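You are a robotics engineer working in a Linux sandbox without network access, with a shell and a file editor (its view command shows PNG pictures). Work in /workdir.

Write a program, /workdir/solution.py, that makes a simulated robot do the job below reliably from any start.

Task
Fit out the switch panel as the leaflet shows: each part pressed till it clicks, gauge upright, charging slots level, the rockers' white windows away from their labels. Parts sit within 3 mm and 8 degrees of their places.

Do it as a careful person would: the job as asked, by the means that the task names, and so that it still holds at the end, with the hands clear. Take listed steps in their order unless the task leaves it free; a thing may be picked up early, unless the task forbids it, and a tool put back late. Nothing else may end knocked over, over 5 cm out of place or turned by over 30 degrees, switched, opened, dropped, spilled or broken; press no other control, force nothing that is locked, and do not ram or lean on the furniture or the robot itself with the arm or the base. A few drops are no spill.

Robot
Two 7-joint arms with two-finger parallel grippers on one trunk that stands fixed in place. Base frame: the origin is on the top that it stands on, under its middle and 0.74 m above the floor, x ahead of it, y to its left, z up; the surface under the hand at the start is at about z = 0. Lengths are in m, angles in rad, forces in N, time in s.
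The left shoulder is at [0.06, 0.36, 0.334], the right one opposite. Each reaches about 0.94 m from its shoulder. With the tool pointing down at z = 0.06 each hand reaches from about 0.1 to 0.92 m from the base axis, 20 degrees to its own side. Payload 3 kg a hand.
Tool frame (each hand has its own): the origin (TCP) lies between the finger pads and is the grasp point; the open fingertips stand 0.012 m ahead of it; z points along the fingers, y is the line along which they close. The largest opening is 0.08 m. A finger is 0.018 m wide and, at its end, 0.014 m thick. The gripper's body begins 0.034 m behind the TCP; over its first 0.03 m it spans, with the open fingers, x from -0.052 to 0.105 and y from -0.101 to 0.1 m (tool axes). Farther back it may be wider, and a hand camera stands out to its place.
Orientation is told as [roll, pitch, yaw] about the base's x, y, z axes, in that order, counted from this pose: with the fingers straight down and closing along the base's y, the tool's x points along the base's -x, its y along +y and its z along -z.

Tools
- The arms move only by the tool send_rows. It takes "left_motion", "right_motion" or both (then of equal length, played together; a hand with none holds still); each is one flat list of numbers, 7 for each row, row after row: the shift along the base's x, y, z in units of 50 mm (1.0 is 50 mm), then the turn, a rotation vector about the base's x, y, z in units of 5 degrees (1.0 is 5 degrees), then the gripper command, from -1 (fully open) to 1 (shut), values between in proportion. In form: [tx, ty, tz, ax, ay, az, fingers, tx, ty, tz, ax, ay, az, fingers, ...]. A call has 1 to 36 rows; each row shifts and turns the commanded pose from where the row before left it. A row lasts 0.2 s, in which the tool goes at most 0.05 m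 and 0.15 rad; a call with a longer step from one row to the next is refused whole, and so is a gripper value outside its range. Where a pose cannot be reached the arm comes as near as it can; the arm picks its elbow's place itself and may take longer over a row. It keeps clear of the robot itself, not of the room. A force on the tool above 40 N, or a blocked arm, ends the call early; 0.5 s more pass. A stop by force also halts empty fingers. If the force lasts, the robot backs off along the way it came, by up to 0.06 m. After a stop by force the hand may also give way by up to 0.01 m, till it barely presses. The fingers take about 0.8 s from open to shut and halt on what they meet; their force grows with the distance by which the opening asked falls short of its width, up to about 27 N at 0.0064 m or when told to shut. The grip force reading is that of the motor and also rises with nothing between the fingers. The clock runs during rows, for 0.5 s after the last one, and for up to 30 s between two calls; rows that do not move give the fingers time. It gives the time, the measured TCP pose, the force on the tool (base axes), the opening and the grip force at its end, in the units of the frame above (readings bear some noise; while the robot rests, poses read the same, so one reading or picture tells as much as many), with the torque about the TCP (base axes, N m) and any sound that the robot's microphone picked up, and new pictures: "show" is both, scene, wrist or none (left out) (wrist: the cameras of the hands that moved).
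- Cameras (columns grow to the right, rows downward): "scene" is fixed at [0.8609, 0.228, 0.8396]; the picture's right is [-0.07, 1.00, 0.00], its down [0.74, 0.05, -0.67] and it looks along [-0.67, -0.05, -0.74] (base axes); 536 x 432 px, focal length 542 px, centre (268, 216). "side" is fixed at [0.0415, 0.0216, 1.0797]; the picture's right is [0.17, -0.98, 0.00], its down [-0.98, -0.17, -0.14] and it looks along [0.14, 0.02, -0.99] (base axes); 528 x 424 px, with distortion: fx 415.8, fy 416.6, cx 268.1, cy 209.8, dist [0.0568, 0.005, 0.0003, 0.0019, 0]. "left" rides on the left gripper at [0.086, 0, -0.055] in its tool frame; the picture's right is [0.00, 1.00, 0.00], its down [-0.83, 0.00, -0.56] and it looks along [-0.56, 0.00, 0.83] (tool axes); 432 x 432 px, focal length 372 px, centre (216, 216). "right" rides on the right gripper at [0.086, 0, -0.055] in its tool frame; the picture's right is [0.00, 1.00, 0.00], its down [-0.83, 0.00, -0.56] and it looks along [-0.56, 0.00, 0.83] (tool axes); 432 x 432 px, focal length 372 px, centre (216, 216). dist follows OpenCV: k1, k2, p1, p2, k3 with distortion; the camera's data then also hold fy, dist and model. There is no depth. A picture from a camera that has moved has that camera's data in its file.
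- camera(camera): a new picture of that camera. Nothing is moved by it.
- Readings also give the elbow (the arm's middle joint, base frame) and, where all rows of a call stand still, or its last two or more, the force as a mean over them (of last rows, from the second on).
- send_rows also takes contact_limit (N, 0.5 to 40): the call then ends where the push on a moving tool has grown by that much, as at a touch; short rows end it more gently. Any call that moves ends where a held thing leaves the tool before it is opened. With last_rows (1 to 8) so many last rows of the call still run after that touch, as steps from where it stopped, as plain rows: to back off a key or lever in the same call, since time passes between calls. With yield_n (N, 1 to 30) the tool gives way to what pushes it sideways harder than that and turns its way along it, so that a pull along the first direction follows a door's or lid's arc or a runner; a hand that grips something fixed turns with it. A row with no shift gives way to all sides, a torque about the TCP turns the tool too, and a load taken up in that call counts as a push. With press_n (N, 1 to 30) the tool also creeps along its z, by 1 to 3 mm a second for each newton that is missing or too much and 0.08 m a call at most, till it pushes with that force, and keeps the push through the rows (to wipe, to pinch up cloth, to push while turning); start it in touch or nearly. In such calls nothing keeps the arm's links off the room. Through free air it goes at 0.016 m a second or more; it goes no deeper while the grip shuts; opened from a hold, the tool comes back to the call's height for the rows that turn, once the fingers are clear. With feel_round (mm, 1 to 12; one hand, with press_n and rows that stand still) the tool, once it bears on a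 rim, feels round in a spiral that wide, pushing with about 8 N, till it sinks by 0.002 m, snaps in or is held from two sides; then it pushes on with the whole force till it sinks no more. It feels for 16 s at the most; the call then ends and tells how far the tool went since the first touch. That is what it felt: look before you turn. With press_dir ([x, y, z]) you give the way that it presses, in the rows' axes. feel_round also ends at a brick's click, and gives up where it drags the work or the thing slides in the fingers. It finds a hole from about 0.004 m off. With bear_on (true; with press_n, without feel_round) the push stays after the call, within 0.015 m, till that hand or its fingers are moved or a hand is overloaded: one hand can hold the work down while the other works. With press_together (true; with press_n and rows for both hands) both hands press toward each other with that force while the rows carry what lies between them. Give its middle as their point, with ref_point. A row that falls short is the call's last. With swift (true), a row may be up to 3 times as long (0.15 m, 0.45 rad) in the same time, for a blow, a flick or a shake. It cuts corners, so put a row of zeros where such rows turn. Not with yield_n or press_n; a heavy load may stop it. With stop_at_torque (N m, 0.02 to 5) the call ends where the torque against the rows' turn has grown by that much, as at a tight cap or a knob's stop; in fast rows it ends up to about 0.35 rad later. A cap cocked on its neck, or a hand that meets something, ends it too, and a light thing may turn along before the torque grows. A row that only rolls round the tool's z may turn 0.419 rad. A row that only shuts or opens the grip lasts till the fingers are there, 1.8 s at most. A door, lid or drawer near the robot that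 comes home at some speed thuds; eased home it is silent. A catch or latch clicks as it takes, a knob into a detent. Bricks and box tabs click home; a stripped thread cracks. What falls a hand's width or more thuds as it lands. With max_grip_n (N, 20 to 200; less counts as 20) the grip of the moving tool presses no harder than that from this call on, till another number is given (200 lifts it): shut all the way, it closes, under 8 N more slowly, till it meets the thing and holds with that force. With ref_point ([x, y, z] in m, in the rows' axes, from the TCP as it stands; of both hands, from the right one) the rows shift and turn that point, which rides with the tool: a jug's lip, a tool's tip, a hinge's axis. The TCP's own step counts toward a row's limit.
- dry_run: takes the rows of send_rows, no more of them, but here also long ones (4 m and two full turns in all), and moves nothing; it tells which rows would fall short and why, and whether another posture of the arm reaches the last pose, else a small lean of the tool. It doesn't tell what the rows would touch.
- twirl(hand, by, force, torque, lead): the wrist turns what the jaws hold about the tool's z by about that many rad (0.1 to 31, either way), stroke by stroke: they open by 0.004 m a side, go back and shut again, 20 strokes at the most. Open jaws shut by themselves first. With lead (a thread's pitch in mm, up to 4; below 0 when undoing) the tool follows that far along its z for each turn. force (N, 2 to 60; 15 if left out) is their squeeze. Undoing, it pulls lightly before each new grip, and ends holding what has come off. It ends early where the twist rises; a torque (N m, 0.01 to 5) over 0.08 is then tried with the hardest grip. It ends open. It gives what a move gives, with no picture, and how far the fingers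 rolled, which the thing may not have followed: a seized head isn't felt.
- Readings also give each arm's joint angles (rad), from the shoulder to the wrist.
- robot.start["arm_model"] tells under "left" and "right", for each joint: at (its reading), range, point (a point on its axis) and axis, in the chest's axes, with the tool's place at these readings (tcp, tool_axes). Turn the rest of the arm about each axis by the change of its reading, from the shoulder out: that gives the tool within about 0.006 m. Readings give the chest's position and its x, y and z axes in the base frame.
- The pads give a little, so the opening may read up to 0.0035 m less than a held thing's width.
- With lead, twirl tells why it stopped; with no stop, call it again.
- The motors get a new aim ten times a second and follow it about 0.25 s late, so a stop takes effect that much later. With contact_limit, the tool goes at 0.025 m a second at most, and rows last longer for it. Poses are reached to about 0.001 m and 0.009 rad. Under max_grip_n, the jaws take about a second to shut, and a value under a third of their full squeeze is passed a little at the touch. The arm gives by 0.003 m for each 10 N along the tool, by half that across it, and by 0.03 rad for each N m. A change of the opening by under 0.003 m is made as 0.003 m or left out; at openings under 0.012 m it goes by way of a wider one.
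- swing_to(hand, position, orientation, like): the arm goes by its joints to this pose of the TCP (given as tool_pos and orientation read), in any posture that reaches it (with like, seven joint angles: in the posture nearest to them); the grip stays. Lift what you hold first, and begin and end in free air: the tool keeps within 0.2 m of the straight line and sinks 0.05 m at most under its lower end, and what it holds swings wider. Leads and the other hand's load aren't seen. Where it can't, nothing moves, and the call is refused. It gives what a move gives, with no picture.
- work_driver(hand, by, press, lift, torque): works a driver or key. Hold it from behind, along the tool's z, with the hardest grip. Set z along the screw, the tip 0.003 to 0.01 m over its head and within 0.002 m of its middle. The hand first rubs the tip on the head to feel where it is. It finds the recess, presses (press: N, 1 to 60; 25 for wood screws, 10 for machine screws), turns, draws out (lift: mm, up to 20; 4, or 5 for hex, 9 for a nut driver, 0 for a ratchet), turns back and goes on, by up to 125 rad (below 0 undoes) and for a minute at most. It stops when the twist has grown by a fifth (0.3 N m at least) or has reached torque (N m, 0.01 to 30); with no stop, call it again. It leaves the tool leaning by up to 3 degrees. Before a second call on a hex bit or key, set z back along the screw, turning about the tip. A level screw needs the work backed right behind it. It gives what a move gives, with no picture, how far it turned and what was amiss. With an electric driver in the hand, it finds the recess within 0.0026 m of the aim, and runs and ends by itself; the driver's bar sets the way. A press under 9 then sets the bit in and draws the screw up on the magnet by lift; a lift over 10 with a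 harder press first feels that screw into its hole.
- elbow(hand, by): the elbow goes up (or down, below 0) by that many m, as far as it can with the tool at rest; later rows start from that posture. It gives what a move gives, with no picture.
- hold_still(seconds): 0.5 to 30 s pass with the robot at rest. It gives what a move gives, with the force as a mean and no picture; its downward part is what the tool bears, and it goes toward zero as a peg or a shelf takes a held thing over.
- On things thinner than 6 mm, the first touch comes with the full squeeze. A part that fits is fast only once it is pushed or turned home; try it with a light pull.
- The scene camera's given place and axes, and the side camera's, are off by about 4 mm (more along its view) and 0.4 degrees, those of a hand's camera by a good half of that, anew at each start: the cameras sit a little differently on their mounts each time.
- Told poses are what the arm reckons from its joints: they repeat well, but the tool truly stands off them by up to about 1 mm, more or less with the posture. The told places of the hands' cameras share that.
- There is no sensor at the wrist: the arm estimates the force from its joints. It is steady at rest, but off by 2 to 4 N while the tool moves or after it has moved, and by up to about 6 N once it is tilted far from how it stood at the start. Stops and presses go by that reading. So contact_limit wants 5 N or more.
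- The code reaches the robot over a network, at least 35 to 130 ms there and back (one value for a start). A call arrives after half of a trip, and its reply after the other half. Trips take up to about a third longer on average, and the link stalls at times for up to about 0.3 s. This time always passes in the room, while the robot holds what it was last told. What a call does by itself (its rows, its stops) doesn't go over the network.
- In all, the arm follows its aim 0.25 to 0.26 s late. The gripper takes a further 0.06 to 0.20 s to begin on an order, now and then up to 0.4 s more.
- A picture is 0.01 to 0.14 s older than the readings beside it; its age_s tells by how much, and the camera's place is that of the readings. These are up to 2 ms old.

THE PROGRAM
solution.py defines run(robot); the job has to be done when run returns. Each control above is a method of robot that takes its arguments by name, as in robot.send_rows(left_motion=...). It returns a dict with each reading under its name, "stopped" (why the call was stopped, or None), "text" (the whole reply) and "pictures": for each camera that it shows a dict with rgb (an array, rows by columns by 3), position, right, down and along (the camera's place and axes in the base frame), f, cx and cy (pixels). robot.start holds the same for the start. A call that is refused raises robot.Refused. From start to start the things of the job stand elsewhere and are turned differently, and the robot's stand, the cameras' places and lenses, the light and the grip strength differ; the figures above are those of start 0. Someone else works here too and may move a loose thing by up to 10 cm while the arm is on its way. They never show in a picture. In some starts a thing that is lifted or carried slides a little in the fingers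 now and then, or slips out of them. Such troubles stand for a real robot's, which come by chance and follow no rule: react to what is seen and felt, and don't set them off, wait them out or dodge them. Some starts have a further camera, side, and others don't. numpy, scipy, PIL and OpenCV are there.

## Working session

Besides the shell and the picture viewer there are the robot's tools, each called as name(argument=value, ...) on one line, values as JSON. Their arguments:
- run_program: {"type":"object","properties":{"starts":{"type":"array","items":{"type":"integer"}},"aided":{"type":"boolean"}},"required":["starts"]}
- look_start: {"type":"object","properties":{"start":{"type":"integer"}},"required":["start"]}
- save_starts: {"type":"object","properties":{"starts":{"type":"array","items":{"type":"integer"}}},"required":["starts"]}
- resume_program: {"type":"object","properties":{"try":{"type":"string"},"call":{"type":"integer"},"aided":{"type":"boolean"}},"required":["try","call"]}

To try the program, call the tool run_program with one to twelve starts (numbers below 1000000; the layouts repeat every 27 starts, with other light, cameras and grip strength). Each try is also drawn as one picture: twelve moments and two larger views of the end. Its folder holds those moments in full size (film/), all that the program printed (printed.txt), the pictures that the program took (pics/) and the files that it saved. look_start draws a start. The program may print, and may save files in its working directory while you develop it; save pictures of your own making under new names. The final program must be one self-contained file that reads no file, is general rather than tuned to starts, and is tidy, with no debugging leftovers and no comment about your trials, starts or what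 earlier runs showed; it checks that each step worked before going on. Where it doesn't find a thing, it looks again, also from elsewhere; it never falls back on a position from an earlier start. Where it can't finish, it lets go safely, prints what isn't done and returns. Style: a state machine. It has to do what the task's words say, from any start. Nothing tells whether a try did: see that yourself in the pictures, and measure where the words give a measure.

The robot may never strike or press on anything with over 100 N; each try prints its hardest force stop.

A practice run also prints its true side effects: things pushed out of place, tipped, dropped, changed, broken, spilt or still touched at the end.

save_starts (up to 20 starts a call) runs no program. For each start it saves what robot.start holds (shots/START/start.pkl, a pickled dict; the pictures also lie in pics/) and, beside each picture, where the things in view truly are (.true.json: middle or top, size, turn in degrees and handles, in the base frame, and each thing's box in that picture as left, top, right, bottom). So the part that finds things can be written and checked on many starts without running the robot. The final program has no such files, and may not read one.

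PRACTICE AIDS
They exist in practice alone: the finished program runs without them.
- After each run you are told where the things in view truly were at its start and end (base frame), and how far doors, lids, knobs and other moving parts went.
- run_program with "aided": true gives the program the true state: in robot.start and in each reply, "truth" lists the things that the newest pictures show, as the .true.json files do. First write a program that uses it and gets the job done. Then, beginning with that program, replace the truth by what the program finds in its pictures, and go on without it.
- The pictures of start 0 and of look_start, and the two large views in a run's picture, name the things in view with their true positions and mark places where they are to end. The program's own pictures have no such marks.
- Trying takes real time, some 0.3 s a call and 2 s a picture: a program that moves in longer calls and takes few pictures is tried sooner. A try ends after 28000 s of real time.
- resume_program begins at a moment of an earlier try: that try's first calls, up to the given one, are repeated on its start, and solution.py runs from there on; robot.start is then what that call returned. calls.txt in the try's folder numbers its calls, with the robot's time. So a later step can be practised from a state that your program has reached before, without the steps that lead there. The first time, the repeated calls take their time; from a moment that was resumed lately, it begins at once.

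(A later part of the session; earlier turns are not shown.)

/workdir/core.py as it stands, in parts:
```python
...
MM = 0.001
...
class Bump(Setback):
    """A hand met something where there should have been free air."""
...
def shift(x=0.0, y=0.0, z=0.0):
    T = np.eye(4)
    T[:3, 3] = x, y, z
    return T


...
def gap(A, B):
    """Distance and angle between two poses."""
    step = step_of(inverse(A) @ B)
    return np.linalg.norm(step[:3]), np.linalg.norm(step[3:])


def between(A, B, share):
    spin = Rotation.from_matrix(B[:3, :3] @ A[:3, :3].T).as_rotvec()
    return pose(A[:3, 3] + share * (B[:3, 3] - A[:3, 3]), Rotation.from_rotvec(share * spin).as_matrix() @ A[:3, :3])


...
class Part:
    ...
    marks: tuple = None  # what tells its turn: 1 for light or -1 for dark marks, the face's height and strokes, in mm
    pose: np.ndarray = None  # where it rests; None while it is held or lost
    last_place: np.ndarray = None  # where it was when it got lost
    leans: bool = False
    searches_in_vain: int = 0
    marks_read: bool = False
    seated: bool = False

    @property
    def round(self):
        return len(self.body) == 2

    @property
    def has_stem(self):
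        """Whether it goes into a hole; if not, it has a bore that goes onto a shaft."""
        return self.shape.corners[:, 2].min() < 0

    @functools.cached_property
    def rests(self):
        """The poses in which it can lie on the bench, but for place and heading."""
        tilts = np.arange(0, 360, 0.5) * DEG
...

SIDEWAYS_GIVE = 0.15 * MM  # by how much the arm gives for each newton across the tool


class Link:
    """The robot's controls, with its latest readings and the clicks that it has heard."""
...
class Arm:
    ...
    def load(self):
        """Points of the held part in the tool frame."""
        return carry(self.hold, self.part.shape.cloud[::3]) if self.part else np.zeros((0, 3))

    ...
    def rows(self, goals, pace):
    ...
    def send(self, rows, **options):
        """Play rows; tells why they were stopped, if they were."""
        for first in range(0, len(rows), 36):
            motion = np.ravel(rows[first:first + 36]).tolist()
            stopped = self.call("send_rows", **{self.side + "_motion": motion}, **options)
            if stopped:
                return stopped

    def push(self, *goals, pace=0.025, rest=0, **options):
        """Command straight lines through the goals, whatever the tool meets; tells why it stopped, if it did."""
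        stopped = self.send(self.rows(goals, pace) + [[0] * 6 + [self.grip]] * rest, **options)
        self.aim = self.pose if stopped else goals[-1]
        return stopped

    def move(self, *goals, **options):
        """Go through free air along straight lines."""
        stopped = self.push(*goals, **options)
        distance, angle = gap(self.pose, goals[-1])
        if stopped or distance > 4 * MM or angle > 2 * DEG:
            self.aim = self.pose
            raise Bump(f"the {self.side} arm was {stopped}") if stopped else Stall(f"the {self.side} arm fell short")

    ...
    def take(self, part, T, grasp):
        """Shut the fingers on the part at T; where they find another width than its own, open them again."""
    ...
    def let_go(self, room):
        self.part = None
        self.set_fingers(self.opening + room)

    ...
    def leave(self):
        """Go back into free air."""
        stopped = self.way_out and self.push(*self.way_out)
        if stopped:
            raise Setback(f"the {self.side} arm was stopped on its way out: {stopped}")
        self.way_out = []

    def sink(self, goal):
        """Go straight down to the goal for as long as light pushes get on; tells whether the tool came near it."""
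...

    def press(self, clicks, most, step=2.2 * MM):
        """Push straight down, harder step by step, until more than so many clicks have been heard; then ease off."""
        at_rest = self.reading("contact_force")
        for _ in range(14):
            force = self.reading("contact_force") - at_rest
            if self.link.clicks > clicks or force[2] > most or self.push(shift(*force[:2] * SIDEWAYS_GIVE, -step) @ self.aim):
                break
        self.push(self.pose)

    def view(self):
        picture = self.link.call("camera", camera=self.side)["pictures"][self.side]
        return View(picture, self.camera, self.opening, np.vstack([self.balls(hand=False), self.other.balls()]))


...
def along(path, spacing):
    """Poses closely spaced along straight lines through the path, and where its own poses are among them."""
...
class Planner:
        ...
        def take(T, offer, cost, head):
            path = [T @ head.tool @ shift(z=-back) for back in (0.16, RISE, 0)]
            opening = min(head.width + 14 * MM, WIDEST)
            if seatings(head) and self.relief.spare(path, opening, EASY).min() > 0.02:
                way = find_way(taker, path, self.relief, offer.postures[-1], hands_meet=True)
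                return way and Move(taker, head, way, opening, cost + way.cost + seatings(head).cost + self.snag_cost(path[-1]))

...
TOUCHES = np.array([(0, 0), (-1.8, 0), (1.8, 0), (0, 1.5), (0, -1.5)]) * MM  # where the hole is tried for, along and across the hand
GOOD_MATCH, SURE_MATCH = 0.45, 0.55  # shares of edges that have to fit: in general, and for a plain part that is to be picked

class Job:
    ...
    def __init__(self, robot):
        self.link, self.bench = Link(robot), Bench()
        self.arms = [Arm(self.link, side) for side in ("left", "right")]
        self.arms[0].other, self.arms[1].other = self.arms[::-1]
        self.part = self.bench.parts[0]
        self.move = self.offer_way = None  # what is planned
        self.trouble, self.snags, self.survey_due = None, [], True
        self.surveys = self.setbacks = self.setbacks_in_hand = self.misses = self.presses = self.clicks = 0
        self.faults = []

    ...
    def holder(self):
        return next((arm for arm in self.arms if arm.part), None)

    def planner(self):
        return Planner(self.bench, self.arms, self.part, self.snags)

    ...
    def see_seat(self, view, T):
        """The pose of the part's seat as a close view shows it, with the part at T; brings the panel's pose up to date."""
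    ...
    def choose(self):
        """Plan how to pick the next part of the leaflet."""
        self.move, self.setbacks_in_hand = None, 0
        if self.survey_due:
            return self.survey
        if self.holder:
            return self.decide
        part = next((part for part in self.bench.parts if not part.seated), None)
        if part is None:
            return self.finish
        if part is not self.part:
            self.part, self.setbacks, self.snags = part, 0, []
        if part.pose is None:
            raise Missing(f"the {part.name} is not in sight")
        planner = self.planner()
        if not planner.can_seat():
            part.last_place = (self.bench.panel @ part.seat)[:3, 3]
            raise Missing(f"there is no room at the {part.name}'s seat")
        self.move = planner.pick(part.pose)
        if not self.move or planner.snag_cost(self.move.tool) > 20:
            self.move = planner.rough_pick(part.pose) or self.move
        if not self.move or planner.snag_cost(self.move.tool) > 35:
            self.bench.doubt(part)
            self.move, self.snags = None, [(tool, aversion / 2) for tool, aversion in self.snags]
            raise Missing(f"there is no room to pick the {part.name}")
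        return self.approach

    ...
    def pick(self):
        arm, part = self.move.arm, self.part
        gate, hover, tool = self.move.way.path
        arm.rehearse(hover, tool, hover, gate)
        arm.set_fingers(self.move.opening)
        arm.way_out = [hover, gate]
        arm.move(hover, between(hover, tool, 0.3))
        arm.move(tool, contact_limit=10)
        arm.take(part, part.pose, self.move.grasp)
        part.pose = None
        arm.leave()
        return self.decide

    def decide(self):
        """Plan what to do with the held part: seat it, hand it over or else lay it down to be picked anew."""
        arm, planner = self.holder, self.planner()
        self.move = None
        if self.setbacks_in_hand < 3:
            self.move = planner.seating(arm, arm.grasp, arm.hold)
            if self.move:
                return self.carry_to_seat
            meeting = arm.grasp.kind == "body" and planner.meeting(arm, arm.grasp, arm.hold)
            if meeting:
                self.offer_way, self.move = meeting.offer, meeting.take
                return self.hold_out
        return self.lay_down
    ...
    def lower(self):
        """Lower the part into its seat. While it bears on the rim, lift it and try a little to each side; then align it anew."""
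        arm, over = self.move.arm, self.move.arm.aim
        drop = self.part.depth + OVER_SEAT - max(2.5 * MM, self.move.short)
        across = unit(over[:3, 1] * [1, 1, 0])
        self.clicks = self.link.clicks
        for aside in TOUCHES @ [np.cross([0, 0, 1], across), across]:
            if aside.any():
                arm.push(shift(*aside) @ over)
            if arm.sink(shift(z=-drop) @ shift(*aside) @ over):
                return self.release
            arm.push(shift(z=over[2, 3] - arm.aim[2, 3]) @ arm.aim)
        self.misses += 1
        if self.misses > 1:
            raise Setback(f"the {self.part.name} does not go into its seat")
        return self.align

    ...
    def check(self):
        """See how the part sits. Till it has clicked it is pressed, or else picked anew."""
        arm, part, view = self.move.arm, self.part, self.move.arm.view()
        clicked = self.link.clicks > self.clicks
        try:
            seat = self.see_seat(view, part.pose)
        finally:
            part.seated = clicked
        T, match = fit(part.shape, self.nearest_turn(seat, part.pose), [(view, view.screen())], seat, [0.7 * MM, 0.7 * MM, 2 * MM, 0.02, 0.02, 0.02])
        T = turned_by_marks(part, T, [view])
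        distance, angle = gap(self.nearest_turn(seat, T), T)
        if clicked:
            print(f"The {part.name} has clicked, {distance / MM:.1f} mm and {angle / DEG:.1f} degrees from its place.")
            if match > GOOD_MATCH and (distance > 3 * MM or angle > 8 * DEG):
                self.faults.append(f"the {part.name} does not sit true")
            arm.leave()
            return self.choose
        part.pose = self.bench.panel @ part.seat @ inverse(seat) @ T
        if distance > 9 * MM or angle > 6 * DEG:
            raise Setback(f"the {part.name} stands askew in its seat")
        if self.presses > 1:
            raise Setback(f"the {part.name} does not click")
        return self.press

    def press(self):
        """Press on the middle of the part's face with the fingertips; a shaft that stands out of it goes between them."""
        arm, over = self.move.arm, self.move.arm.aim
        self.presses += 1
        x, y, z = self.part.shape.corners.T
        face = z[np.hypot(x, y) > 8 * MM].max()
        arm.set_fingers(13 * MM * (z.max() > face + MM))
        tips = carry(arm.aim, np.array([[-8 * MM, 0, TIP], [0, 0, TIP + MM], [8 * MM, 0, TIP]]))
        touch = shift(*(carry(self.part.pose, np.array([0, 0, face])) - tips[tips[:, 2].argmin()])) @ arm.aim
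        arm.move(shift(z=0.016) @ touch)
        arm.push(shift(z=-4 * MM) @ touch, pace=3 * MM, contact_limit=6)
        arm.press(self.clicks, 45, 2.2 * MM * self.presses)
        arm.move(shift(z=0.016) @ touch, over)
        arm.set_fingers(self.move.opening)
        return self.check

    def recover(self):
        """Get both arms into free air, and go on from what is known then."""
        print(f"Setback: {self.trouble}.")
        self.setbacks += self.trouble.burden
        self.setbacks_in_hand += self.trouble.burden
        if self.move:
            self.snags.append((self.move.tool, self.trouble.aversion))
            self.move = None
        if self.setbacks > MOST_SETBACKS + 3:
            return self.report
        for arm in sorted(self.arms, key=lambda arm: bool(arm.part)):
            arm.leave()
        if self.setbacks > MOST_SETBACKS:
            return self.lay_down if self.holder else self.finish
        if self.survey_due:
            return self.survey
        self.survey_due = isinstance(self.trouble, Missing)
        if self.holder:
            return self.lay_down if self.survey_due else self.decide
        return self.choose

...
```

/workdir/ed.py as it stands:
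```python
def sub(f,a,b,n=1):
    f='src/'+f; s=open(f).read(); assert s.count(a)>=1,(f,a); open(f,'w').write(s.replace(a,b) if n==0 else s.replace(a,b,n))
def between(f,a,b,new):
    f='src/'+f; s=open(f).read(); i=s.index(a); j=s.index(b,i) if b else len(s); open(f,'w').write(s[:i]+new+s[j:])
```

View /workdir/v/a.png

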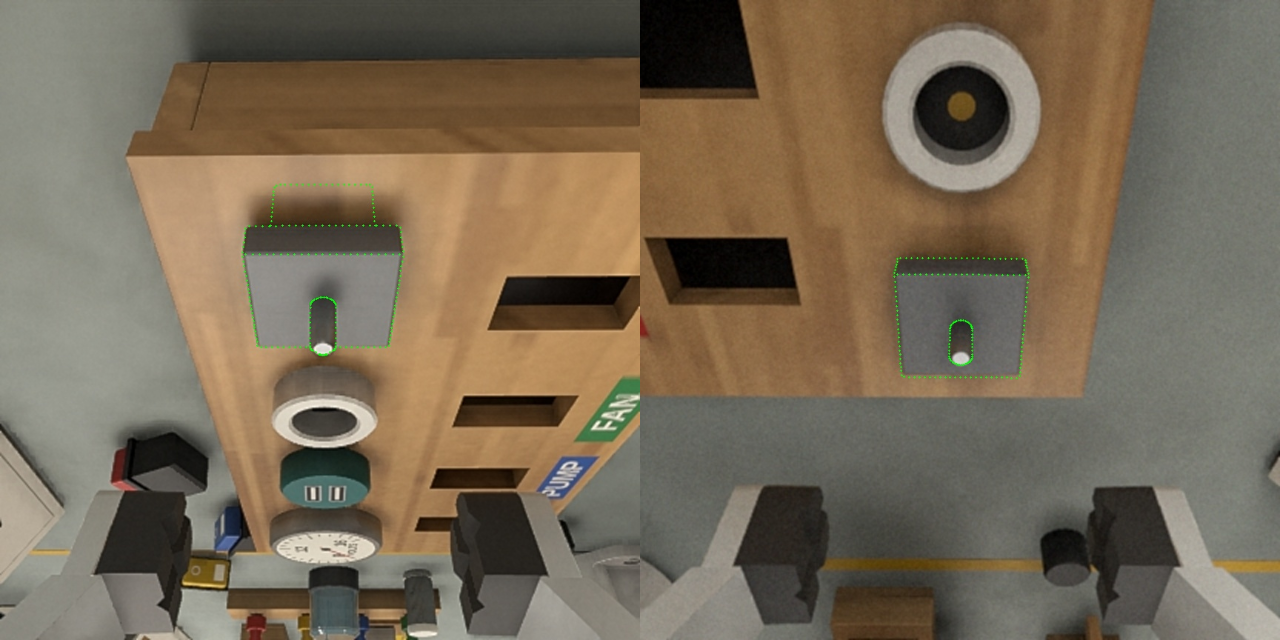

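```bash
cd /workdir; export OPENBLAS_NUM_THREADS=1; cat > t115.py <<'E'
import sys,devlog,numpy as np,glob,re,os
out={'grip':[],'tap':[],'other':[]}
for d in sorted(glob.glob('runs/0[34]*_start*')):
    if not os.path.exists(d+'/log.pkl'): continue
    try: L=devlog.load(d)
    except Exception as e: continue
    j=lambda o: np.abs(np.array(o['chest axes'])-np.eye(3)).max()*1e4 if 'chest axes' in o else 0
    for i,(name,k,o) in enumerate(L[:-2]):
        if name!='send_rows' or 'refused' in o: continue
        h='left' if 'left_motion' in k else 'right'
        if o.get('heard') and 'snap' in str(o['heard']):
            kind='grip' if o[h+'_width']>0.015 else 'tap'
            out[kind].append((j(L[i-1][2]),j(o),j(L[i+1][2]),'limit at' in str(o['stopped'])))
            if max(j(o),j(L[i+1][2]))>1.5 or 'limit at' in str(o['stopped']): print(d[5:],i,kind,out[kind][-1])
        else: out['other'].append((j(o),))
for k,v in out.items(): print(k,len(v),[np.bincount(np.round(c).astype(int)) for c in np.array(v,float).T[:3]])
E
python t115.py
```

```text
032_start104 133 grip (np.float64(2.0), np.float64(2.0), np.float64(0.0), False)
032_start104 218 grip (np.float64(1.0), np.float64(2.0), np.float64(0.0), False)
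032_start104 276 grip (np.float64(1.0), np.float64(2.0), np.float64(0.0), False)
032_start104 341 grip (np.float64(1.0), np.float64(2.0), np.float64(0.0), False)
032_start104 720 grip (np.float64(1.0), np.float64(2.0), np.float64(0.0), False)
032_start104 807 grip (np.float64(1.0), np.float64(2.0), np.float64(0.0), False)
032_start104 896 grip (np.float64(1.0), np.float64(2.0), np.float64(0.0), False)
032_start62 92 grip (np.float64(2.0), np.float64(2.0), np.float64(0.0), False)
032_start62 129 grip (np.float64(1.0), np.float64(2.0), np.float64(0.0), False)
032_start62 443 tap (np.float64(1.0), np.float64(2.0), np.float64(0.0), False)
032_start62 1341 grip (np.float64(1.0), np.float64(2.0), np.float64(0.0), False)
032_start62 1716 grip (np.float64(2.9999999999999996), np.float64(2.9999999999999996), np.float64(0.0), False)
032_start77 501 grip (np.float64(2.0), np.float64(2.0), np.float64(0.0), False)
032_start77 719 grip (np.float64(1.0), np.float64(2.0), np.float64(0.0), False)
032_start77 777 grip (np.float64(2.0), np.float64(2.0), np.float64(0.0), False)
032_start77 841 grip (np.float64(2.0), np.float64(2.9999999999999996), np.float64(0.0), False)
032_start77 1298 grip (np.float64(1.0), np.float64(2.0), np.float64(0.0), False)
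032_start77 1425 grip (np.float64(2.0), np.float64(2.0), np.float64(0.0), False)
032_start79 132 grip (np.float64(1.0), np.float64(2.0), np.float64(0.0), False)
032_start79 372 grip (np.float64(1.0), np.float64(0.0), np.float64(0.0), True)
032_start79 669 grip (np.float64(1.0), np.float64(2.0), np.float64(0.0), False)
032_start79 755 grip (np.float64(2.0), np.float64(2.0), np.float64(0.0), False)
034_start131 94 grip (np.float64(2.0), np.float64(2.0), np.float64(2.0), False)
034_start131 133 grip (np.float64(2.0), np.float64(2.0), np.float64(0.0), False)
034_start131 216 grip (np.float64(2.0), np.float64(2.0), np.float64(0.0), False)
034_start131 276 grip (np.float64(2.0), np.float64(2.0), np.float64(0.0), False)
034_start131 346 grip (np.float64(2.0), np.float64(2.0), np.float64(0.0), False)
034_start58 98 grip (np.float64(2.0), np.float64(2.0), np.float64(0.0), False)
034_start58 224 grip (np.float64(2.0), np.float64(2.0), np.float64(0.0), False)
034_start58 286 grip (np.float64(2.0), np.float64(2.0), np.float64(0.0), False)
034_start58 368 grip (np.float64(2.0), np.float64(2.0), np.float64(0.0), False)
034_start58 404 grip (np.float64(2.0), np.float64(2.0), np.float64(0.0), False)
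034_start58 458 grip (np.float64(1.0), np.float64(2.0), np.float64(0.0), False)
034_start58 543 grip (np.float64(1.0), np.float64(2.0), np.float64(0.0), False)
034_start58 634 grip (np.float64(1.0), np.float64(2.0), np.float64(0.0), False)
034_start64 124 grip (np.float64(1.0), np.float64(2.0), np.float64(0.0), False)
034_start64 270 grip (np.float64(2.0), np.float64(2.0), np.float64(0.0), False)
034_start64 342 grip (np.float64(2.0), np.float64(2.0), np.float64(0.0), False)
034_start64 403 grip (np.float64(2.0), np.float64(2.0), np.float64(0.0), False)
034_start64 440 grip (np.float64(1.0), np.float64(2.0), np.float64(0.0), False)
034_start64 543 tap (np.float64(4.0), np.float64(0.0), np.float64(0.0), True)
034_start64 648 grip (np.float64(1.0), np.float64(2.0), np.float64(0.0), False)
034_start64 736 grip (np.float64(1.0), np.float64(2.0), np.float64(0.0), False)
034_start64 832 grip (np.float64(2.0), np.float64(2.0), np.float64(0.0), False)
034_start67 135 grip (np.float64(2.0), np.float64(2.0), np.float64(0.0), False)
034_start67 192 grip (np.float64(1.0), np.float64(2.0), np.float64(0.0), False)
034_start67 341 grip (np.float64(2.0), np.float64(2.0), np.float64(0.0), False)
034_start67 450 grip (np.float64(1.0), np.float64(2.0), np.float64(0.0), False)
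034_start67 509 grip (np.float64(1.0), np.float64(2.0), np.float64(0.0), False)
034_start89 207 grip (np.float64(2.9999999999999996), np.float64(2.9999999999999996), np.float64(0.0), False)
034_start89 608 grip (np.float64(2.0), np.float64(2.0), np.float64(0.0), False)
034_start89 668 grip (np.float64(2.0), np.float64(2.0), np.float64(0.0), False)
034_start89 766 tap (np.float64(2.0), np.float64(2.0), np.float64(0.0), False)
035_start54 128 grip (np.float64(2.9999999999999996), np.float64(2.9999999999999996), np.float64(0.0), False)
035_start54 168 grip (np.float64(2.0), np.float64(2.0), np.float64(0.0), False)
035_start54 223 grip (np.float64(2.0), np.float64(2.0), np.float64(0.0), False)
035_start54 496 grip (np.float64(2.0), np.float64(2.0), np.float64(0.0), False)
035_start54 581 grip (np.float64(2.0), np.float64(2.0), np.float64(0.0), False)
035_start54 667 grip (np.float64(2.0), np.float64(2.9999999999999996), np.float64(0.0), False)
035_start54 774 tap (np.float64(2.0), np.float64(2.9999999999999996), np.float64(1.0), False)
035_start55 149 grip (np.float64(2.0), np.float64(2.0), np.float64(0.0), False)
035_start55 248 tap (np.float64(2.0), np.float64(2.0), np.float64(0.0), False)
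035_start55 328 grip (np.float64(2.0), np.float64(2.9999999999999996), np.float64(0.0), False)
035_start55 363 grip (np.float64(2.0), np.float64(2.9999999999999996), np.float64(0.0), False)
035_start55 425 grip (np.float64(2.0), np.float64(2.0), np.float64(0.0), False)
035_start55 511 grip (np.float64(2.0), np.float64(2.0), np.float64(0.0), False)
035_start56 131 grip (np.float64(2.0), np.float64(2.0), np.float64(0.0), False)
035_start56 205 grip (np.float64(1.0), np.float64(2.0), np.float64(1.0), False)
035_start56 294 grip (np.float64(2.0), np.float64(2.0), np.float64(0.0), False)
035_start56 381 grip (np.float64(1.0), np.float64(2.0), np.float64(0.0), False)
035_start56 444 grip (np.float64(2.0), np.float64(2.0), np.float64(0.0), False)
035_start57 126 grip (np.float64(2.0), np.float64(2.0), np.float64(0.0), False)
035_start57 164 grip (np.float64(2.0), np.float64(2.0), np.float64(0.0), False)
035_start57 253 grip (np.float64(2.0), np.float64(2.9999999999999996), np.float64(0.0), False)
035_start57 325 grip (np.float64(2.9999999999999996), np.float64(2.9999999999999996), np.float64(0.0), False)
035_start57 361 grip (np.float64(1.0), np.float64(2.0), np.float64(0.0), False)
035_start57 458 grip (np.float64(2.0), np.float64(2.9999999999999996), np.float64(0.0), False)
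035_start57 547 grip (np.float64(2.0), np.float64(2.9999999999999996), np.float64(0.0), False)
035_start57 616 grip (np.float64(2.0), np.float64(2.0), np.float64(0.0), False)
035_start57 701 grip (np.float64(2.0), np.float64(2.0), np.float64(0.0), False)
035_start59 127 grip (np.float64(1.0), np.float64(2.0), np.float64(0.0), False)
035_start60 137 grip (np.float64(2.0), np.float64(2.0), np.float64(0.0), False)
035_start60 229 grip (np.float64(1.0), np.float64(2.0), np.float64(0.0), False)
035_start60 316 grip (np.float64(2.0), np.float64(2.0), np.float64(0.0), False)
035_start60 351 grip (np.float64(2.0), np.float64(2.0), np.float64(0.0), False)
035_start60 410 grip (np.float64(1.0), np.float64(2.0), np.float64(0.0), False)
035_start60 558 grip (np.float64(1.0), np.float64(2.0), np.float64(0.0), False)
035_start60 660 grip (np.float64(2.0), np.float64(2.0), np.float64(0.0), False)
038_start34 228 grip (np.float64(1.0), np.float64(2.0), np.float64(0.0), False)
038_start34 311 grip (np.float64(1.0), np.float64(2.0), np.float64(0.0), False)
038_start34 349 grip (np.float64(2.0), np.float64(2.0), np.float64(0.0), False)
038_start34 512 grip (np.float64(1.0), np.float64(2.0), np.float64(0.0), False)
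038_start35 100 grip (np.float64(2.0), np.float64(2.9999999999999996), np.float64(0.0), False)
038_start35 141 grip (np.float64(2.0), np.float64(2.0), np.float64(1.0), False)
038_start35 201 grip (np.float64(1.0), np.float64(2.0), np.float64(0.0), False)
038_start35 599 grip (np.float64(1.0), np.float64(2.0), np.float64(0.0), False)
038_start35 666 grip (np.float64(2.0), np.float64(2.0), np.float64(0.0), False)
038_start35 860 tap (np.float64(2.0), np.float64(2.0), np.float64(0.0), False)
038_start36 98 grip (np.float64(2.0), np.float64(2.0), np.float64(0.0), False)
038_start36 131 grip (np.float64(1.0), np.float64(2.0), np.float64(0.0), False)
038_start36 224 grip (np.float64(1.0), np.float64(2.0), np.float64(0.0), False)
038_start36 278 grip (np.float64(1.0), np.float64(2.0), np.float64(0.0), False)
038_start36 314 grip (np.float64(2.0), np.float64(2.0), np.float64(0.0), False)
038_start38 293 grip (np.float64(2.0), np.float64(2.0), np.float64(0.0), False)
038_start44 92 grip (np.float64(2.0), np.float64(2.0), np.float64(0.0), False)
038_start44 129 grip (np.float64(2.0), np.float64(2.0), np.float64(1.0), False)
038_start44 621 grip (np.float64(1.0), np.float64(2.0), np.float64(0.0), False)
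038_start44 652 grip (np.float64(2.0), np.float64(2.0), np.float64(0.0), False)
038_start44 823 grip (np.float64(1.0), np.float64(2.0), np.float64(0.0), False)
038_start44 911 grip (np.float64(1.0), np.float64(2.0), np.float64(0.0), False)
038_start44 1124 grip (np.float64(1.0), np.float64(2.0), np.float64(0.0), False)
038_start59 127 grip (np.float64(2.0), np.float64(2.0), np.float64(0.0), False)
038_start59 205 grip (np.float64(2.0), np.float64(2.0), np.float64(0.0), False)
038_start59 315 grip (np.float64(2.0), np.float64(2.9999999999999996), np.float64(1.0), False)
038_start59 351 grip (np.float64(2.0), np.float64(2.9999999999999996), np.float64(0.0), False)
038_start59 441 grip (np.float64(2.0), np.float64(2.0), np.float64(0.0), False)
039_start31 97 grip (np.float64(2.0), np.float64(2.0), np.float64(0.0), False)
039_start31 132 grip (np.float64(2.0), np.float64(2.0), np.float64(0.0), False)
039_start31 439 grip (np.float64(1.0), np.float64(2.0), np.float64(0.0), False)
039_start31 473 grip (np.float64(2.0), np.float64(2.0), np.float64(0.0), False)
039_start31 529 grip (np.float64(1.0), np.float64(2.0), np.float64(0.0), False)
039_start31 616 grip (np.float64(2.0), np.float64(2.0), np.float64(0.0), False)
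039_start31 950 grip (np.float64(1.0), np.float64(2.0), np.float64(0.0), False)
039_start31 1034 grip (np.float64(1.0), np.float64(2.0), np.float64(0.0), False)
039_start37 120 grip (np.float64(2.0), np.float64(2.0), np.float64(0.0), False)
039_start37 153 grip (np.float64(2.0), np.float64(2.0), np.float64(0.0), False)
039_start37 225 grip (np.float64(2.0), np.float64(2.0), np.float64(0.0), False)
039_start37 290 grip (np.float64(2.0), np.float64(2.0), np.float64(0.0), False)
039_start37 433 grip (np.float64(2.0), np.float64(2.0), np.float64(0.0), False)
039_start37 528 grip (np.float64(2.0), np.float64(2.0), np.float64(0.0), False)
039_start37 617 grip (np.float64(1.0), np.float64(2.0), np.float64(0.0), False)
039_start37 928 grip (np.float64(2.0), np.float64(2.0), np.float64(0.0), False)
039_start38 202 grip (np.float64(2.0), np.float64(2.0), np.float64(0.0), False)
039_start38 512 grip (np.float64(0.0), np.float64(0.0), np.float64(0.0), True)
039_start38 662 grip (np.float64(1.0), np.float64(2.0), np.float64(0.0), False)
039_start38 825 grip (np.float64(2.0), np.float64(2.0), np.float64(1.0), False)
039_start43 94 grip (np.float64(1.0), np.float64(2.0), np.float64(0.0), False)
039_start43 130 grip (np.float64(1.0), np.float64(2.0), np.float64(0.0), False)
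039_start43 354 tap (np.float64(1.0), np.float64(2.0), np.float64(0.0), False)
039_start43 439 grip (np.float64(2.0), np.float64(2.0), np.float64(0.0), False)
039_start43 472 grip (np.float64(2.0), np.float64(2.0), np.float64(0.0), False)
039_start43 560 grip (np.float64(2.0), np.float64(2.0), np.float64(0.0), False)
039_start43 762 grip (np.float64(2.0), np.float64(2.0), np.float64(0.0), False)
039_start43 1170 grip (np.float64(1.0), np.float64(2.0), np.float64(0.0), False)
039_start59 127 grip (np.float64(1.0), np.float64(2.0), np.float64(0.0), False)
039_start59 201 grip (np.float64(1.0), np.float64(2.0), np.float64(1.0), False)
039_start59 289 grip (np.float64(2.0), np.float64(2.9999999999999996), np.float64(1.0), False)
039_start59 328 grip (np.float64(2.0), np.float64(2.9999999999999996), np.float64(0.0), False)
039_start59 423 grip (np.float64(2.0), np.float64(2.0), np.float64(0.0), False)
039_start59 746 grip (np.float64(2.0), np.float64(2.0), np.float64(0.0), False)
039_start59 984 grip (np.float64(1.0), np.float64(2.0), np.float64(0.0), False)
039_start59 1184 tap (np.float64(1.0), np.float64(2.0), np.float64(0.0), False)
039_start62 92 grip (np.float64(2.0), np.float64(2.0), np.float64(0.0), False)
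039_start62 648 grip (np.float64(1.0), np.float64(2.0), np.float64(0.0), False)
044_start200 102 tap (np.float64(2.0), np.float64(2.0), np.float64(0.0), False)
044_start200 139 tap (np.float64(1.0), np.float64(2.0), np.float64(0.0), False)
044_start200 630 tap (np.float64(1.0), np.float64(0.0), np.float64(0.0), True)
044_start200 721 tap (np.float64(1.0), np.float64(2.0), np.float64(0.0), False)
044_start200 786 tap (np.float64(1.0), np.float64(2.0), np.float64(0.0), False)
044_start201 349 tap (np.float64(2.0), np.float64(2.0), np.float64(0.0), False)
044_start201 516 tap (np.float64(1.0), np.float64(2.0), np.float64(0.0), False)
044_start201 850 tap (np.float64(2.0), np.float64(2.0), np.float64(0.0), False)
044_start201 1027 tap (np.float64(1.0), np.float64(2.0), np.float64(0.0), False)
044_start201 1106 tap (np.float64(1.0), np.float64(2.0), np.float64(0.0), False)
044_start202 102 tap (np.float64(2.0), np.float64(2.0), np.float64(0.0), False)
044_start202 146 tap (np.float64(2.0), np.float64(2.0), np.float64(0.0), False)
044_start202 208 tap (np.float64(2.0), np.float64(2.0), np.float64(0.0), False)
044_start202 305 tap (np.float64(1.0), np.float64(2.0), np.float64(0.0), False)
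044_start202 371 tap (np.float64(1.0), np.float64(2.0), np.float64(0.0), False)
044_start202 463 tap (np.float64(1.0), np.float64(2.0), np.float64(0.0), False)
044_start202 602 tap (np.float64(1.0), np.float64(2.0), np.float64(0.0), False)
044_start203 100 tap (np.float64(2.0), np.float64(2.0), np.float64(0.0), False)
044_start203 204 tap (np.float64(1.0), np.float64(2.0), np.float64(0.0), False)
044_start203 298 tap (np.float64(0.0), np.float64(5.0), np.float64(5.0), False)
044_start204 106 tap (np.float64(2.0), np.float64(2.0), np.float64(0.0), False)
044_start204 145 tap (np.float64(1.0), np.float64(2.0), np.float64(0.0), False)
044_start204 369 tap (np.float64(1.0), np.float64(0.0), np.float64(0.0), True)
044_start204 596 tap (np.float64(1.0), np.float64(2.0), np.float64(0.0), False)
044_start204 666 tap (np.float64(1.0), np.float64(2.0), np.float64(0.0), False)
044_start205 103 tap (np.float64(2.0), np.float64(2.9999999999999996), np.float64(0.0), False)
044_start205 275 tap (np.float64(2.0), np.float64(2.0), np.float64(0.0), False)
044_start205 374 tap (np.float64(2.0), np.float64(2.0), np.float64(0.0), False)
044_start205 467 tap (np.float64(2.0), np.float64(2.0), np.float64(0.0), False)
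044_start205 507 tap (np.float64(2.0), np.float64(2.0), np.float64(0.0), False)
044_start205 603 tap (np.float64(1.0), np.float64(2.0), np.float64(0.0), False)
044_start205 716 tap (np.float64(2.0), np.float64(2.0), np.float64(0.0), False)
044_start205 781 tap (np.float64(1.0), np.float64(2.0), np.float64(0.0), False)
grip 208 [array([  7, 109,  88,   4]), array([  6,  58, 128,  16]), array([197,  10,   1])]
tap 66 [array([11, 36, 18,  0,  1]), array([10, 18, 35,  2,  0,  1]), array([64,  1,  0,  0,  0,  1])]
other 10361 [array([9200,  964,  184,   11,    1,    1])]
```

```bash
cd /workdir; export OPENBLAS_NUM_THREADS=1; python - <<'E'
from ed import *
between('e_motion.py',"    def press(self, clicks, most","    def view(self):",'''    def press(self, touch, force):
        """Make one slow stroke down past the pose of touch, till the push has grown by the force, and straight back up."""
        above, retreat = self.aim, [0, 0, 0.5, 0, 0, 0, self.grip]
        self.send(self.rows([shift(z=-22 * MM) @ touch], 1.5 * MM) + [retreat], contact_limit=force, last_rows=1)
        self.aim = self.pose
        if all(self.push(above) for _ in range(4)):
            raise Bump(f"the {self.side} hand did not get clear after pressing")

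''')
sub('e_motion.py','''SIDEWAYS_GIVE = 0.15 * MM  # by how much the arm gives for each newton across the tool


''','')
sub('k_job.py',"""        self.surveys = self.setbacks = self.setbacks_in_hand = self.misses = self.presses = self.clicks = 0
""","""        self.surveys = self.setbacks = self.setbacks_in_hand = self.misses = self.presses = 0
        self.clicks = np.inf  # how many had been heard when the part was lowered into its seat
""")
sub('k_job.py',"""    def planner(self):""","""    @property
    def clicked(self):
        return self.link.clicks > self.clicks

    def planner(self):""")
sub('k_job.py',"""        self.move, self.setbacks_in_hand = None, 0
        if self.survey_due:""","""        self.move, self.setbacks_in_hand, self.clicks = None, 0, np.inf
        if self.survey_due:""")
sub('k_job.py',"""        arm.take(part, part.pose, self.move.grasp)
        part.pose = None
        arm.leave()
        return self.decide
""","""        arm.take(part, part.pose, self.move.grasp)
        in_seat = gap(part.pose, self.bench.panel @ part.seat)[0] < 5 * MM
        if in_seat and arm.push(shift(z=0.01) @ tool, pace=1.5 * MM, contact_limit=6):
            return self.leave_in_seat
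        part.pose = None
        arm.leave()
        return self.decide

    def leave_in_seat(self):
        \"\"\"A part that holds against a light pull is left where it is, or the panel would come along.\"\"\"
        arm, self.part.seated = self.move.arm, True
        self.faults.append(f"the {self.part.name} sits fast but was not heard to click")
        arm.push(self.move.tool)
        arm.let_go(self.move.opening - arm.grasp.width)
        arm.leave()
        return self.choose
""")
sub('k_job.py',"""            if arm.sink(shift(z=-drop) @ shift(*aside) @ over):""","""            if arm.sink(shift(z=-drop) @ shift(*aside) @ over) or self.clicked:""")
sub('k_job.py',"""        clicked = self.link.clicks > self.clicks
        try:
            seat = self.see_seat(view, part.pose)
        finally:
            part.seated = clicked
""","""        seat = self.see_seat(view, part.pose)
""")
sub('k_job.py',"""        if clicked:
            print(""","""        if self.clicked:
            part.seated = True
            print(""")
sub('k_job.py',"""        arm.push(shift(z=-4 * MM) @ touch, pace=3 * MM, contact_limit=6)
        arm.press(self.clicks, 45, 2.2 * MM * self.presses)
        arm.move(shift(z=0.016) @ touch, over)
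""","""        for force in PUSHES:
            if not self.clicked:
                arm.press(touch, force)
        arm.move(over)
""")
sub('k_job.py',"""GOOD_MATCH, SURE_MATCH""","""PUSHES = 19, 27, 37  # with which a part is pressed, one after the other, till it clicks
GOOD_MATCH, SURE_MATCH""")
sub('k_job.py',"""        print(f"Setback: {self.trouble}.")
""","""        print(f"Setback: {self.trouble}.")
        self.part.seated |= self.clicked
""")
sub('k_job.py',"""        for arm in sorted(self.arms, key=lambda arm: bool(arm.part)):
            arm.leave()""","""        if self.holder and self.part.seated:
            self.holder.let_go(8 * MM)
        for arm in sorted(self.arms, key=lambda arm: bool(arm.part)):
            arm.leave()""")
E
sh build.sh; python -c "import core"; grep -n "SIDEWAYS\|self.clicks" core.py; sed -n 40,115p src/a_head.py; cat build.sh
```

```text
735:        self.robot, self.readings, self.clicks = robot, dict(robot.start), 0
743:        self.clicks += any(sound in str(reply.get("heard")) for sound in ("snap", "click"))
1833:        self.clicks = np.inf  # how many had been heard when the part was lowered into its seat
1852:        return self.link.clicks > self.clicks
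1946:        self.move, self.setbacks_in_hand, self.clicks = None, 0, np.inf
2121:        self.clicks = self.link.clicks

class Stall(Setback):
    """An arm did not get where it was sent, though it met nothing."""


class Missing(Setback):
    """A thing is not where it was thought to be; the bench has to be surveyed again."""


# ======================================================================================= poses

def shift(x=0.0, y=0.0, z=0.0):
    T = np.eye(4)
    T[:3, 3] = x, y, z
    return T


def turn(axis, angle):
    """Turn about the axis 'x', 'y' or 'z'; an array of angles gives an array of poses."""
    i, j = {"x": (1, 2), "y": (2, 0), "z": (0, 1)}[axis]
    T = np.broadcast_to(np.eye(4), np.shape(angle) + (4, 4)).copy()
    T[..., i, i] = T[..., j, j] = np.cos(angle)
    T[..., j, i] = np.sin(angle)
    T[..., i, j] = -np.sin(angle)
    return T


def pose(position, axes):
    T = shift(*position)
    T[:3, :3] = axes
    return T


def nudge(step):
    """The pose of a small step: three shifts, then a rotation vector."""
    return pose(step[:3], Rotation.from_rotvec(step[3:6]).as_matrix())


def step_of(T):
    return np.concatenate([T[:3, 3], Rotation.from_matrix(T[:3, :3]).as_rotvec()])


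def inverse(T):
    return np.linalg.inv(T)


def carry(T, points):
    return points @ np.swapaxes(T[..., :3, :3], -1, -2) + (T[..., None, :3, 3] if T.ndim > 2 else T[:3, 3])


def gap(A, B):
    """Distance and angle between two poses."""
    step = step_of(inverse(A) @ B)
    return np.linalg.norm(step[:3]), np.linalg.norm(step[3:])


def between(A, B, share):
    spin = Rotation.from_matrix(B[:3, :3] @ A[:3, :3].T).as_rotvec()
    return pose(A[:3, 3] + share * (B[:3, 3] - A[:3, 3]), Rotation.from_rotvec(share * spin).as_matrix() @ A[:3, :3])


def unit(v):
    return v / (np.linalg.norm(v, axis=-1, keepdims=True) + 1e-12)


def wrap(angle):
    return (angle + np.pi) % (2 * np.pi) - np.pi


def heading(T):
    return np.arctan2(T[1, 0], T[0, 0])


DOWN = turn("y", np.pi)  # the tool's axes at roll = pitch = yaw = 0


cd /workdir; cat src/a_head.py src/b_shapes.py src/b2_parts.py $(ls src/[c-y]_*.py | sort) > core.py; python3 -c "import core"
```

```bash
cd /workdir; cat src/b_shapes.py src/c_arm.py
```

```text
# ====================================================================================== shapes

class Solid:
    """A convex piece through rings (z, half x, half y) or (z, radius), given in mm."""

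    def __init__(self, paint, rings, at=(0, 0)):
        self.paint, self.round = paint, len(rings[0]) == 2
        if self.round:
            angles = np.linspace(0, 2 * np.pi, 40, endpoint=False)
            outline = np.column_stack([np.cos(angles), np.sin(angles)]) * 1.002
        else:
            outline = np.array([[1, -1], [1, 1], [-1, 1], [-1, -1]])
        self.rings = MM * np.array([np.column_stack([outline * ring[1:] + at, np.full(len(outline), ring[0])]) for ring in rings])
        self.flat = len(rings) == 1
        following = np.roll(self.rings, -1, 1)
        self.walls = unit(np.cross(following[:-1] - self.rings[:-1], self.rings[1:] - self.rings[:-1]))
        self.normals = np.vstack([self.walls.reshape(-1, 3), [0, 0, -1], [0, 0, 1]])
        self.offsets = (self.normals * np.vstack([self.rings[:-1].reshape(-1, 3), self.rings[0, 0], self.rings[-1, 0]])).sum(1)

    def edges(self, spacing):
        """Rows of point, direction and the normals of the two faces that meet there."""
        count = self.rings.shape[1]
        up = np.tile([0.0, 0, 1], (1, count, 1))
        faces = np.concatenate([up, up] if self.flat else [-up, self.walls, up])
        lines = [(ring[i], ring[(i + 1) % count], faces[k, i], faces[k + 1, i]) for k, ring in enumerate(self.rings) for i in range(count)]
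        lines += [(self.rings[k, i], self.rings[k + 1, i], wall[i - 1], wall[i]) for k, wall in enumerate(self.walls) for i in range(count)]
        return np.array([[*(a + share * (b - a)), *unit(b - a), *one, *other]
                         for a, b, one, other in lines for share in spread(np.linalg.norm(b - a), spacing)])

    def skin(self, spacing):
        """Rows of point and normal, evenly spread over the surface."""
        rows = []
        for lower, upper, wall in zip(self.rings, self.rings[1:], self.walls):
            corners = np.linalg.norm(np.roll(lower, -1, 0) - lower, axis=1).cumsum()
            for rise in spread(np.linalg.norm(upper[0] - lower[0]), spacing):
                ring = lower + rise * (upper - lower)
                place = np.interp(spread(corners[-1], spacing) * corners[-1], np.r_[0, corners], np.arange(len(ring) + 1))
                index, share = place.astype(int), place[:, None] % 1
                rows.append(np.hstack([ring[index] * (1 - share) + np.roll(ring, -1, 0)[index] * share, wall[index]]))
        for ring, sign in [(self.rings[-1], 1)] + ([] if self.flat else [(self.rings[0], -1)]):
            low, size = ring.min(0), np.ptp(ring, axis=0)
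            shares = np.array(list(itertools.product(spread(size[0], spacing), spread(size[1], spacing), [0])))
            points = (low + shares * size)[(np.hypot(*(shares[:, :2] - 0.5).T) < 0.5) | (not self.round)]
            rows.append(np.hstack([points, np.tile([0, 0, sign], (len(points), 1))]))
        return np.vstack(rows)

    def hides(self, points, eye):
        """Which of the points lie behind this piece, seen from the eye."""
        if self.flat:
            low, high = self.rings[0].min(0), self.rings[0].max(0)
            inside = np.linalg.norm((points - (low + high) / 2)[:, :2] / (high - low)[:2], ord=2 if self.round else np.inf, axis=1) < 0.5
            return inside & (points[:, 2] < low[2] - 0.01 * MM) & (points[:, 2] > low[2] - 0.2 * MM)
        rate = (eye - points) @ self.normals.T
        with np.errstate(divide="ignore", invalid="ignore"):
            reach = (self.offsets - 0.1 * MM - points @ self.normals.T) / rate
        return np.maximum(np.where(rate < 0, reach, 0).max(1), 0) < np.minimum(np.where(rate >= 0, reach, 1).min(1), 1)


def spread(length, spacing):
    count = max(1, round(length / spacing))
    return (np.arange(count) + 0.5) / count


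class Shape:
    """Convex pieces and flat markings, sampled for matching against pictures and for clearance."""

    def __init__(self, *solids, spacing=1.5 * MM, lowest_edge=-np.inf):
        self.solids = solids
        edges, skins = [solid.edges(spacing) for solid in solids], [solid.skin(2 * spacing) for solid in solids]
        edges = [rows[rows[:, 2] > lowest_edge] for rows in edges]
        self.edges, self.skin = np.vstack(edges), np.vstack(skins)
        self.skin_paints = np.repeat([PAINTS.index(solid.paint) if solid.paint else -1 for solid in solids], [len(skin) for skin in skins])
        self.patch = (2 * spacing) ** 2
        bend = (self.edges[:, 6:9] * self.edges[:, 9:12]).sum(1)
        self.sharp = (bend < 0.2) | np.repeat([solid.flat for solid in solids], [len(edge) for edge in edges])
        self.corners = np.vstack([solid.rings.reshape(-1, 3) for solid in solids])
        self.cloud = np.vstack([self.corners] + [skin[:, :3] for skin, solid in zip(skins, solids) if not solid.flat])
        self.middle = (self.corners.min(0) + self.corners.max(0)) / 2
        self.radius = np.linalg.norm(self.corners - self.middle, axis=1).max()
        self.aspects = {}

    def hides(self, points, eye):
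        return np.any([solid.hides(points, eye) for solid in self.solids], 0)

    def outline(self, eye):
        """Points and directions of the edges that show from the eye."""
        towards = eye - self.edges[:, :3]
        one, other = (self.edges[:, 6:9] * towards).sum(1) > 0, (self.edges[:, 9:12] * towards).sum(1) > 0
        edges = self.edges[(one != other) | (one & self.sharp)]
        edges = edges[~self.hides(edges[:, :3], eye)]
        return edges[:, :3], edges[:, 3:6]

    def face(self, eye):
        """Surface points that show from the eye, their paints and their areas as seen."""
        slant = (self.skin[:, 3:] * unit(eye - self.skin[:, :3])).sum(1)
        shown = np.flatnonzero(slant > 0.1)
        shown = shown[~self.hides(self.skin[shown, :3], eye)]
        return self.skin[shown, :3], self.skin_paints[shown], slant[shown] * self.patch

    def aspect(self, eye):
        """Roughly the face and the outline for a distant eye, remembered by direction."""
        direction = tuple(np.round(5 * unit(eye - self.middle)))
        if direction not in self.aspects:
            eye = self.middle + 0.4 * unit(np.array(direction))
            self.aspects[direction] = [[values[::2] for values in part] for part in (self.face(eye), self.outline(eye))]
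        return self.aspects[direction]


# ================================================================================== kinematics

# The arm stretched straight up, from its shoulder: each joint's axis and a point on it.
JOINT_AXES = "zyzyzyz"
ELBOW, WRIST, TCP = np.array([[0.0825, 0, 0.316], [0, 0, 0.700], [-0.088, 0, 0.907]])
JOINT_POINTS = np.array([[0, 0, 0], [0, 0, 0], [0, 0, 0], ELBOW, WRIST, WRIST, TCP])
# The right arm's links in that posture as capsules: link, both ends, radius. The left arm is its mirror image.
LINK_CAPSULES = [
    (1, (0, 0, -0.19), (0, -0.03, -0.05), 0.065), (1, (0, -0.07, 0), (0, 0, 0), 0.065),
    (2, (0, 0.07, 0), (0, 0, 0), 0.065), (2, (0, 0.03, 0.06), (0, 0, 0.19), 0.065),
    (3, (0, 0, 0.19), (0.06, 0.04, 0.29), 0.062), (3, (0.0825, 0.055, 0.316), ELBOW, 0.06),
    (4, (0.0825, -0.055, 0.316), ELBOW, 0.06), (4, (0.06, -0.04, 0.34), (0, 0, 0.42), 0.062),
    (5, (0, 0, 0.42), (0, 0.01, 0.50), 0.062), (5, (0, 0.06, 0.53), (0, 0.09, 0.64), 0.04),
    (5, (0, 0.075, 0.70), WRIST, 0.055), (6, WRIST, (-0.088, 0, 0.70), 0.05),
    (6, (-0.088, 0, 0.685), (-0.088, 0, 0.75), 0.048), (7, (-0.088, 0, 0.77), (-0.088, 0, 0.79), 0.048)]
# The hand as capsules in the tool frame, for coarse checks.
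HAND_CAPSULES = [
    ((0, -0.075, -0.068), (0, 0.075, -0.068), 0.042), ((-0.034, 0, -0.057), (-0.034, 0, -0.057), 0.036),
    ((0.03, 0, -0.10), (0.087, 0, -0.058), 0.03), ((0, -0.045, -0.008), (0, 0.045, -0.008), 0.024)]


def capsule_balls(a, b, radius):
    a, b = np.array(a, float), np.array(b, float)
    count = 1 + int(np.ceil(np.linalg.norm(b - a) / (0.8 * radius)))
    return [(*(a + share * (b - a)), radius) for share in np.linspace(0, 1, count)]


# The post between the arms as balls, less the gap that the robot keeps from itself, and its low parts as a shape.
POST = np.array([(0, 0, 0.02, 0.03), *capsule_balls((0, 0, 0.1), (-0.1, 0, 0.65), 0.015)])
POST_FOOT = Shape(Solid(None, [(0, 55), (35, 55)]), Solid(None, [(0, 90, 26), (105, 90, 26)], (-23, 0)))
ROBOT_FEET = [((0.05, 0.36), 0.125), ((0.05, -0.36), 0.125), ((-0.02, 0), 0.095)]  # where the robot hides the bench
BENCH_BACK = 0.03  # the robot stands at the bench's back edge, with only the aisle behind this line


class Chain:
    """One arm's kinematics and shape. Joint angles q are in the robot's own signs."""

    def __init__(self, model, chest):
        self.shoulder = carry(chest, np.array(model["point"][0]))
        self.limits = np.array(model["range"])
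        self.signs = np.array([np.sign(model["axis"][0][2]) if axis == "z" else 1.0 for axis in JOINT_AXES])
        balls = [(link, *ball) for link, *capsule in LINK_CAPSULES for ball in capsule_balls(*capsule)]
        balls += [(8, *ball) for capsule in HAND_CAPSULES for ball in capsule_balls(*capsule)]
        balls = np.array(balls)
        self.ball_links, self.ball_centres, self.ball_radii = balls[:, 0].astype(int), balls[:, 1:4] * [1, self.signs[0], 1], balls[:, 4]
        self.foot = np.array([(self.shoulder[0] - 0.01, self.shoulder[1], z, radius) for z, radius in [(0, 0.085), (0.06, 0.08), (0.12, 0.065)]]
                             + [(*self.shoulder[:2], z, 0.058) for z in (0.17, 0.22, 0.28, 0.33)])

    def frames(self, q):
        """For postures (n, 7), the poses (n, 9, 4, 4) of the foot, the seven links and the tool."""
        angles = np.atleast_2d(q) * self.signs
        frames = np.empty((len(angles), 9, 4, 4))
        frames[:, 0], frames[:, 1:8:2], frames[:, 2:8:2], frames[:, 8] = shift(*self.shoulder), turn("z", angles[:, ::2]), turn("y", angles[:, 1::2]), shift(*TCP)
        frames[:, 1:8, :3, 3] = JOINT_POINTS - (frames[:, 1:8, :3, :3] @ JOINT_POINTS[..., None])[..., 0]
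        for link in range(1, 9):
            frames[:, link] = frames[:, link - 1] @ frames[:, link]
        return frames

    def tool(self, q):
        return self.frames(q)[0, 8]

    def balls(self, q):
        frames = self.frames(q)
        return np.concatenate([carry(frames[:, link], self.ball_centres[self.ball_links == link]) for link in range(1, 9)], 1)

    def body(self, q, hand=True):
        """The whole arm in one posture, as rows of centre and radius."""
        return np.vstack([self.foot, np.column_stack([self.balls(q)[0], self.ball_radii])[(self.ball_links < 8) | hand]])

    def slack(self, q):
        """How far the nearest joint is from its limit."""
        return np.minimum(q - self.limits[:, 0], self.limits[:, 1] - q).min(-1)

    def postures(self, T, slack=0.08):
        """Postures that put the tool at T, solved in closed form for a fan of last-joint angles."""
        a7 = np.tile(np.linspace(*self.limits[6], 72) * self.signs[6], 2)
        R6 = (T @ turn("z", -a7))[:, :3, :3]
        reach = T[:3, 3] - R6 @ (TCP - WRIST) - self.shoulder
        upper, fore = ELBOW, WRIST - ELBOW
        cosine = ((reach ** 2).sum(1) - upper @ upper - fore @ fore) / (2 * np.linalg.norm(upper) * np.linalg.norm(fore))
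        a4 = np.arctan2(upper[0], upper[2]) - np.arctan2(fore[0], fore[2]) + np.arccos(np.clip(cosine, -1, 1))
        in4 = turn("y", -a4)[:, :3, :3] @ upper + fore
        in6 = np.einsum("nji,nj->ni", R6, reach)
        ratio = in4[:, 2] / np.hypot(in6[:, 0], in6[:, 2])
        a6 = np.repeat([1, -1], len(a7) // 2) * np.arccos(np.clip(ratio, -1, 1)) - np.arctan2(in6[:, 0], in6[:, 2])
        in5 = np.einsum("nij,nj->ni", turn("y", a6)[:, :3, :3], in6)
        a5 = np.arctan2(0, in4[:, 0]) - np.arctan2(in5[:, 1], in5[:, 0])
        R3 = R6 @ (turn("y", -a6) @ turn("z", -a5) @ turn("y", -a4))[:, :3, :3]
        a1, a2, a3 = np.arctan2(R3[:, 1, 2], R3[:, 0, 2]), np.arccos(np.clip(R3[:, 2, 2], -1, 1)), np.arctan2(R3[:, 2, 1], -R3[:, 2, 0])
        solved = (abs(cosine) < 1) & (abs(ratio) < 1)
        angles = np.vstack([np.column_stack([a1, a2, a3, a4, a5, a6, a7])[solved],
                            np.column_stack([a1 + np.pi, -a2, a3 + np.pi, a4, a5, a6, a7])[solved]])
        middle = self.limits.mean(1)
        q = middle + wrap(angles * self.signs - middle)
        return q[self.slack(q) > slack]

    def follow(self, q, T):
        """Bring postures (n, 7) to a nearby tool pose by the least joint motion; also tells which arrived."""
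        q = np.array(np.atleast_2d(q))
        axes = np.array([np.eye(3)["xyz".index(axis)] for axis in JOINT_AXES]) * self.signs[:, None]
        for _ in range(8):
            frames = self.frames(q)
            links, tool = frames[:, 1:8], frames[:, 8]
            rest = T[:3, :3] @ tool[:, :3, :3].transpose(0, 2, 1)
            spin = (rest[:, [2, 0, 1], [1, 2, 0]] - rest[:, [1, 2, 0], [2, 0, 1]]) / 2
            error = np.hstack([T[:3, 3] - tool[:, :3, 3], 0.3 * spin])
            size = np.linalg.norm(error, axis=1)
            if size.max() < 2e-4:
                break
            along = np.einsum("nkij,kj->nki", links[..., :3, :3], axes)
            lever = tool[:, None, :3, 3] - np.einsum("nkij,kj->nki", links[..., :3, :3], JOINT_POINTS) - links[..., :3, 3]
            J = np.concatenate([np.cross(along, lever), 0.3 * along], 2)
            error *= np.minimum(1, 0.045 / (size + 1e-9))[:, None]
            q += (J @ np.linalg.solve(J.transpose(0, 2, 1) @ J + 1e-5 * np.eye(6), error[..., None]))[..., 0]
        return q, size < 5e-4
```

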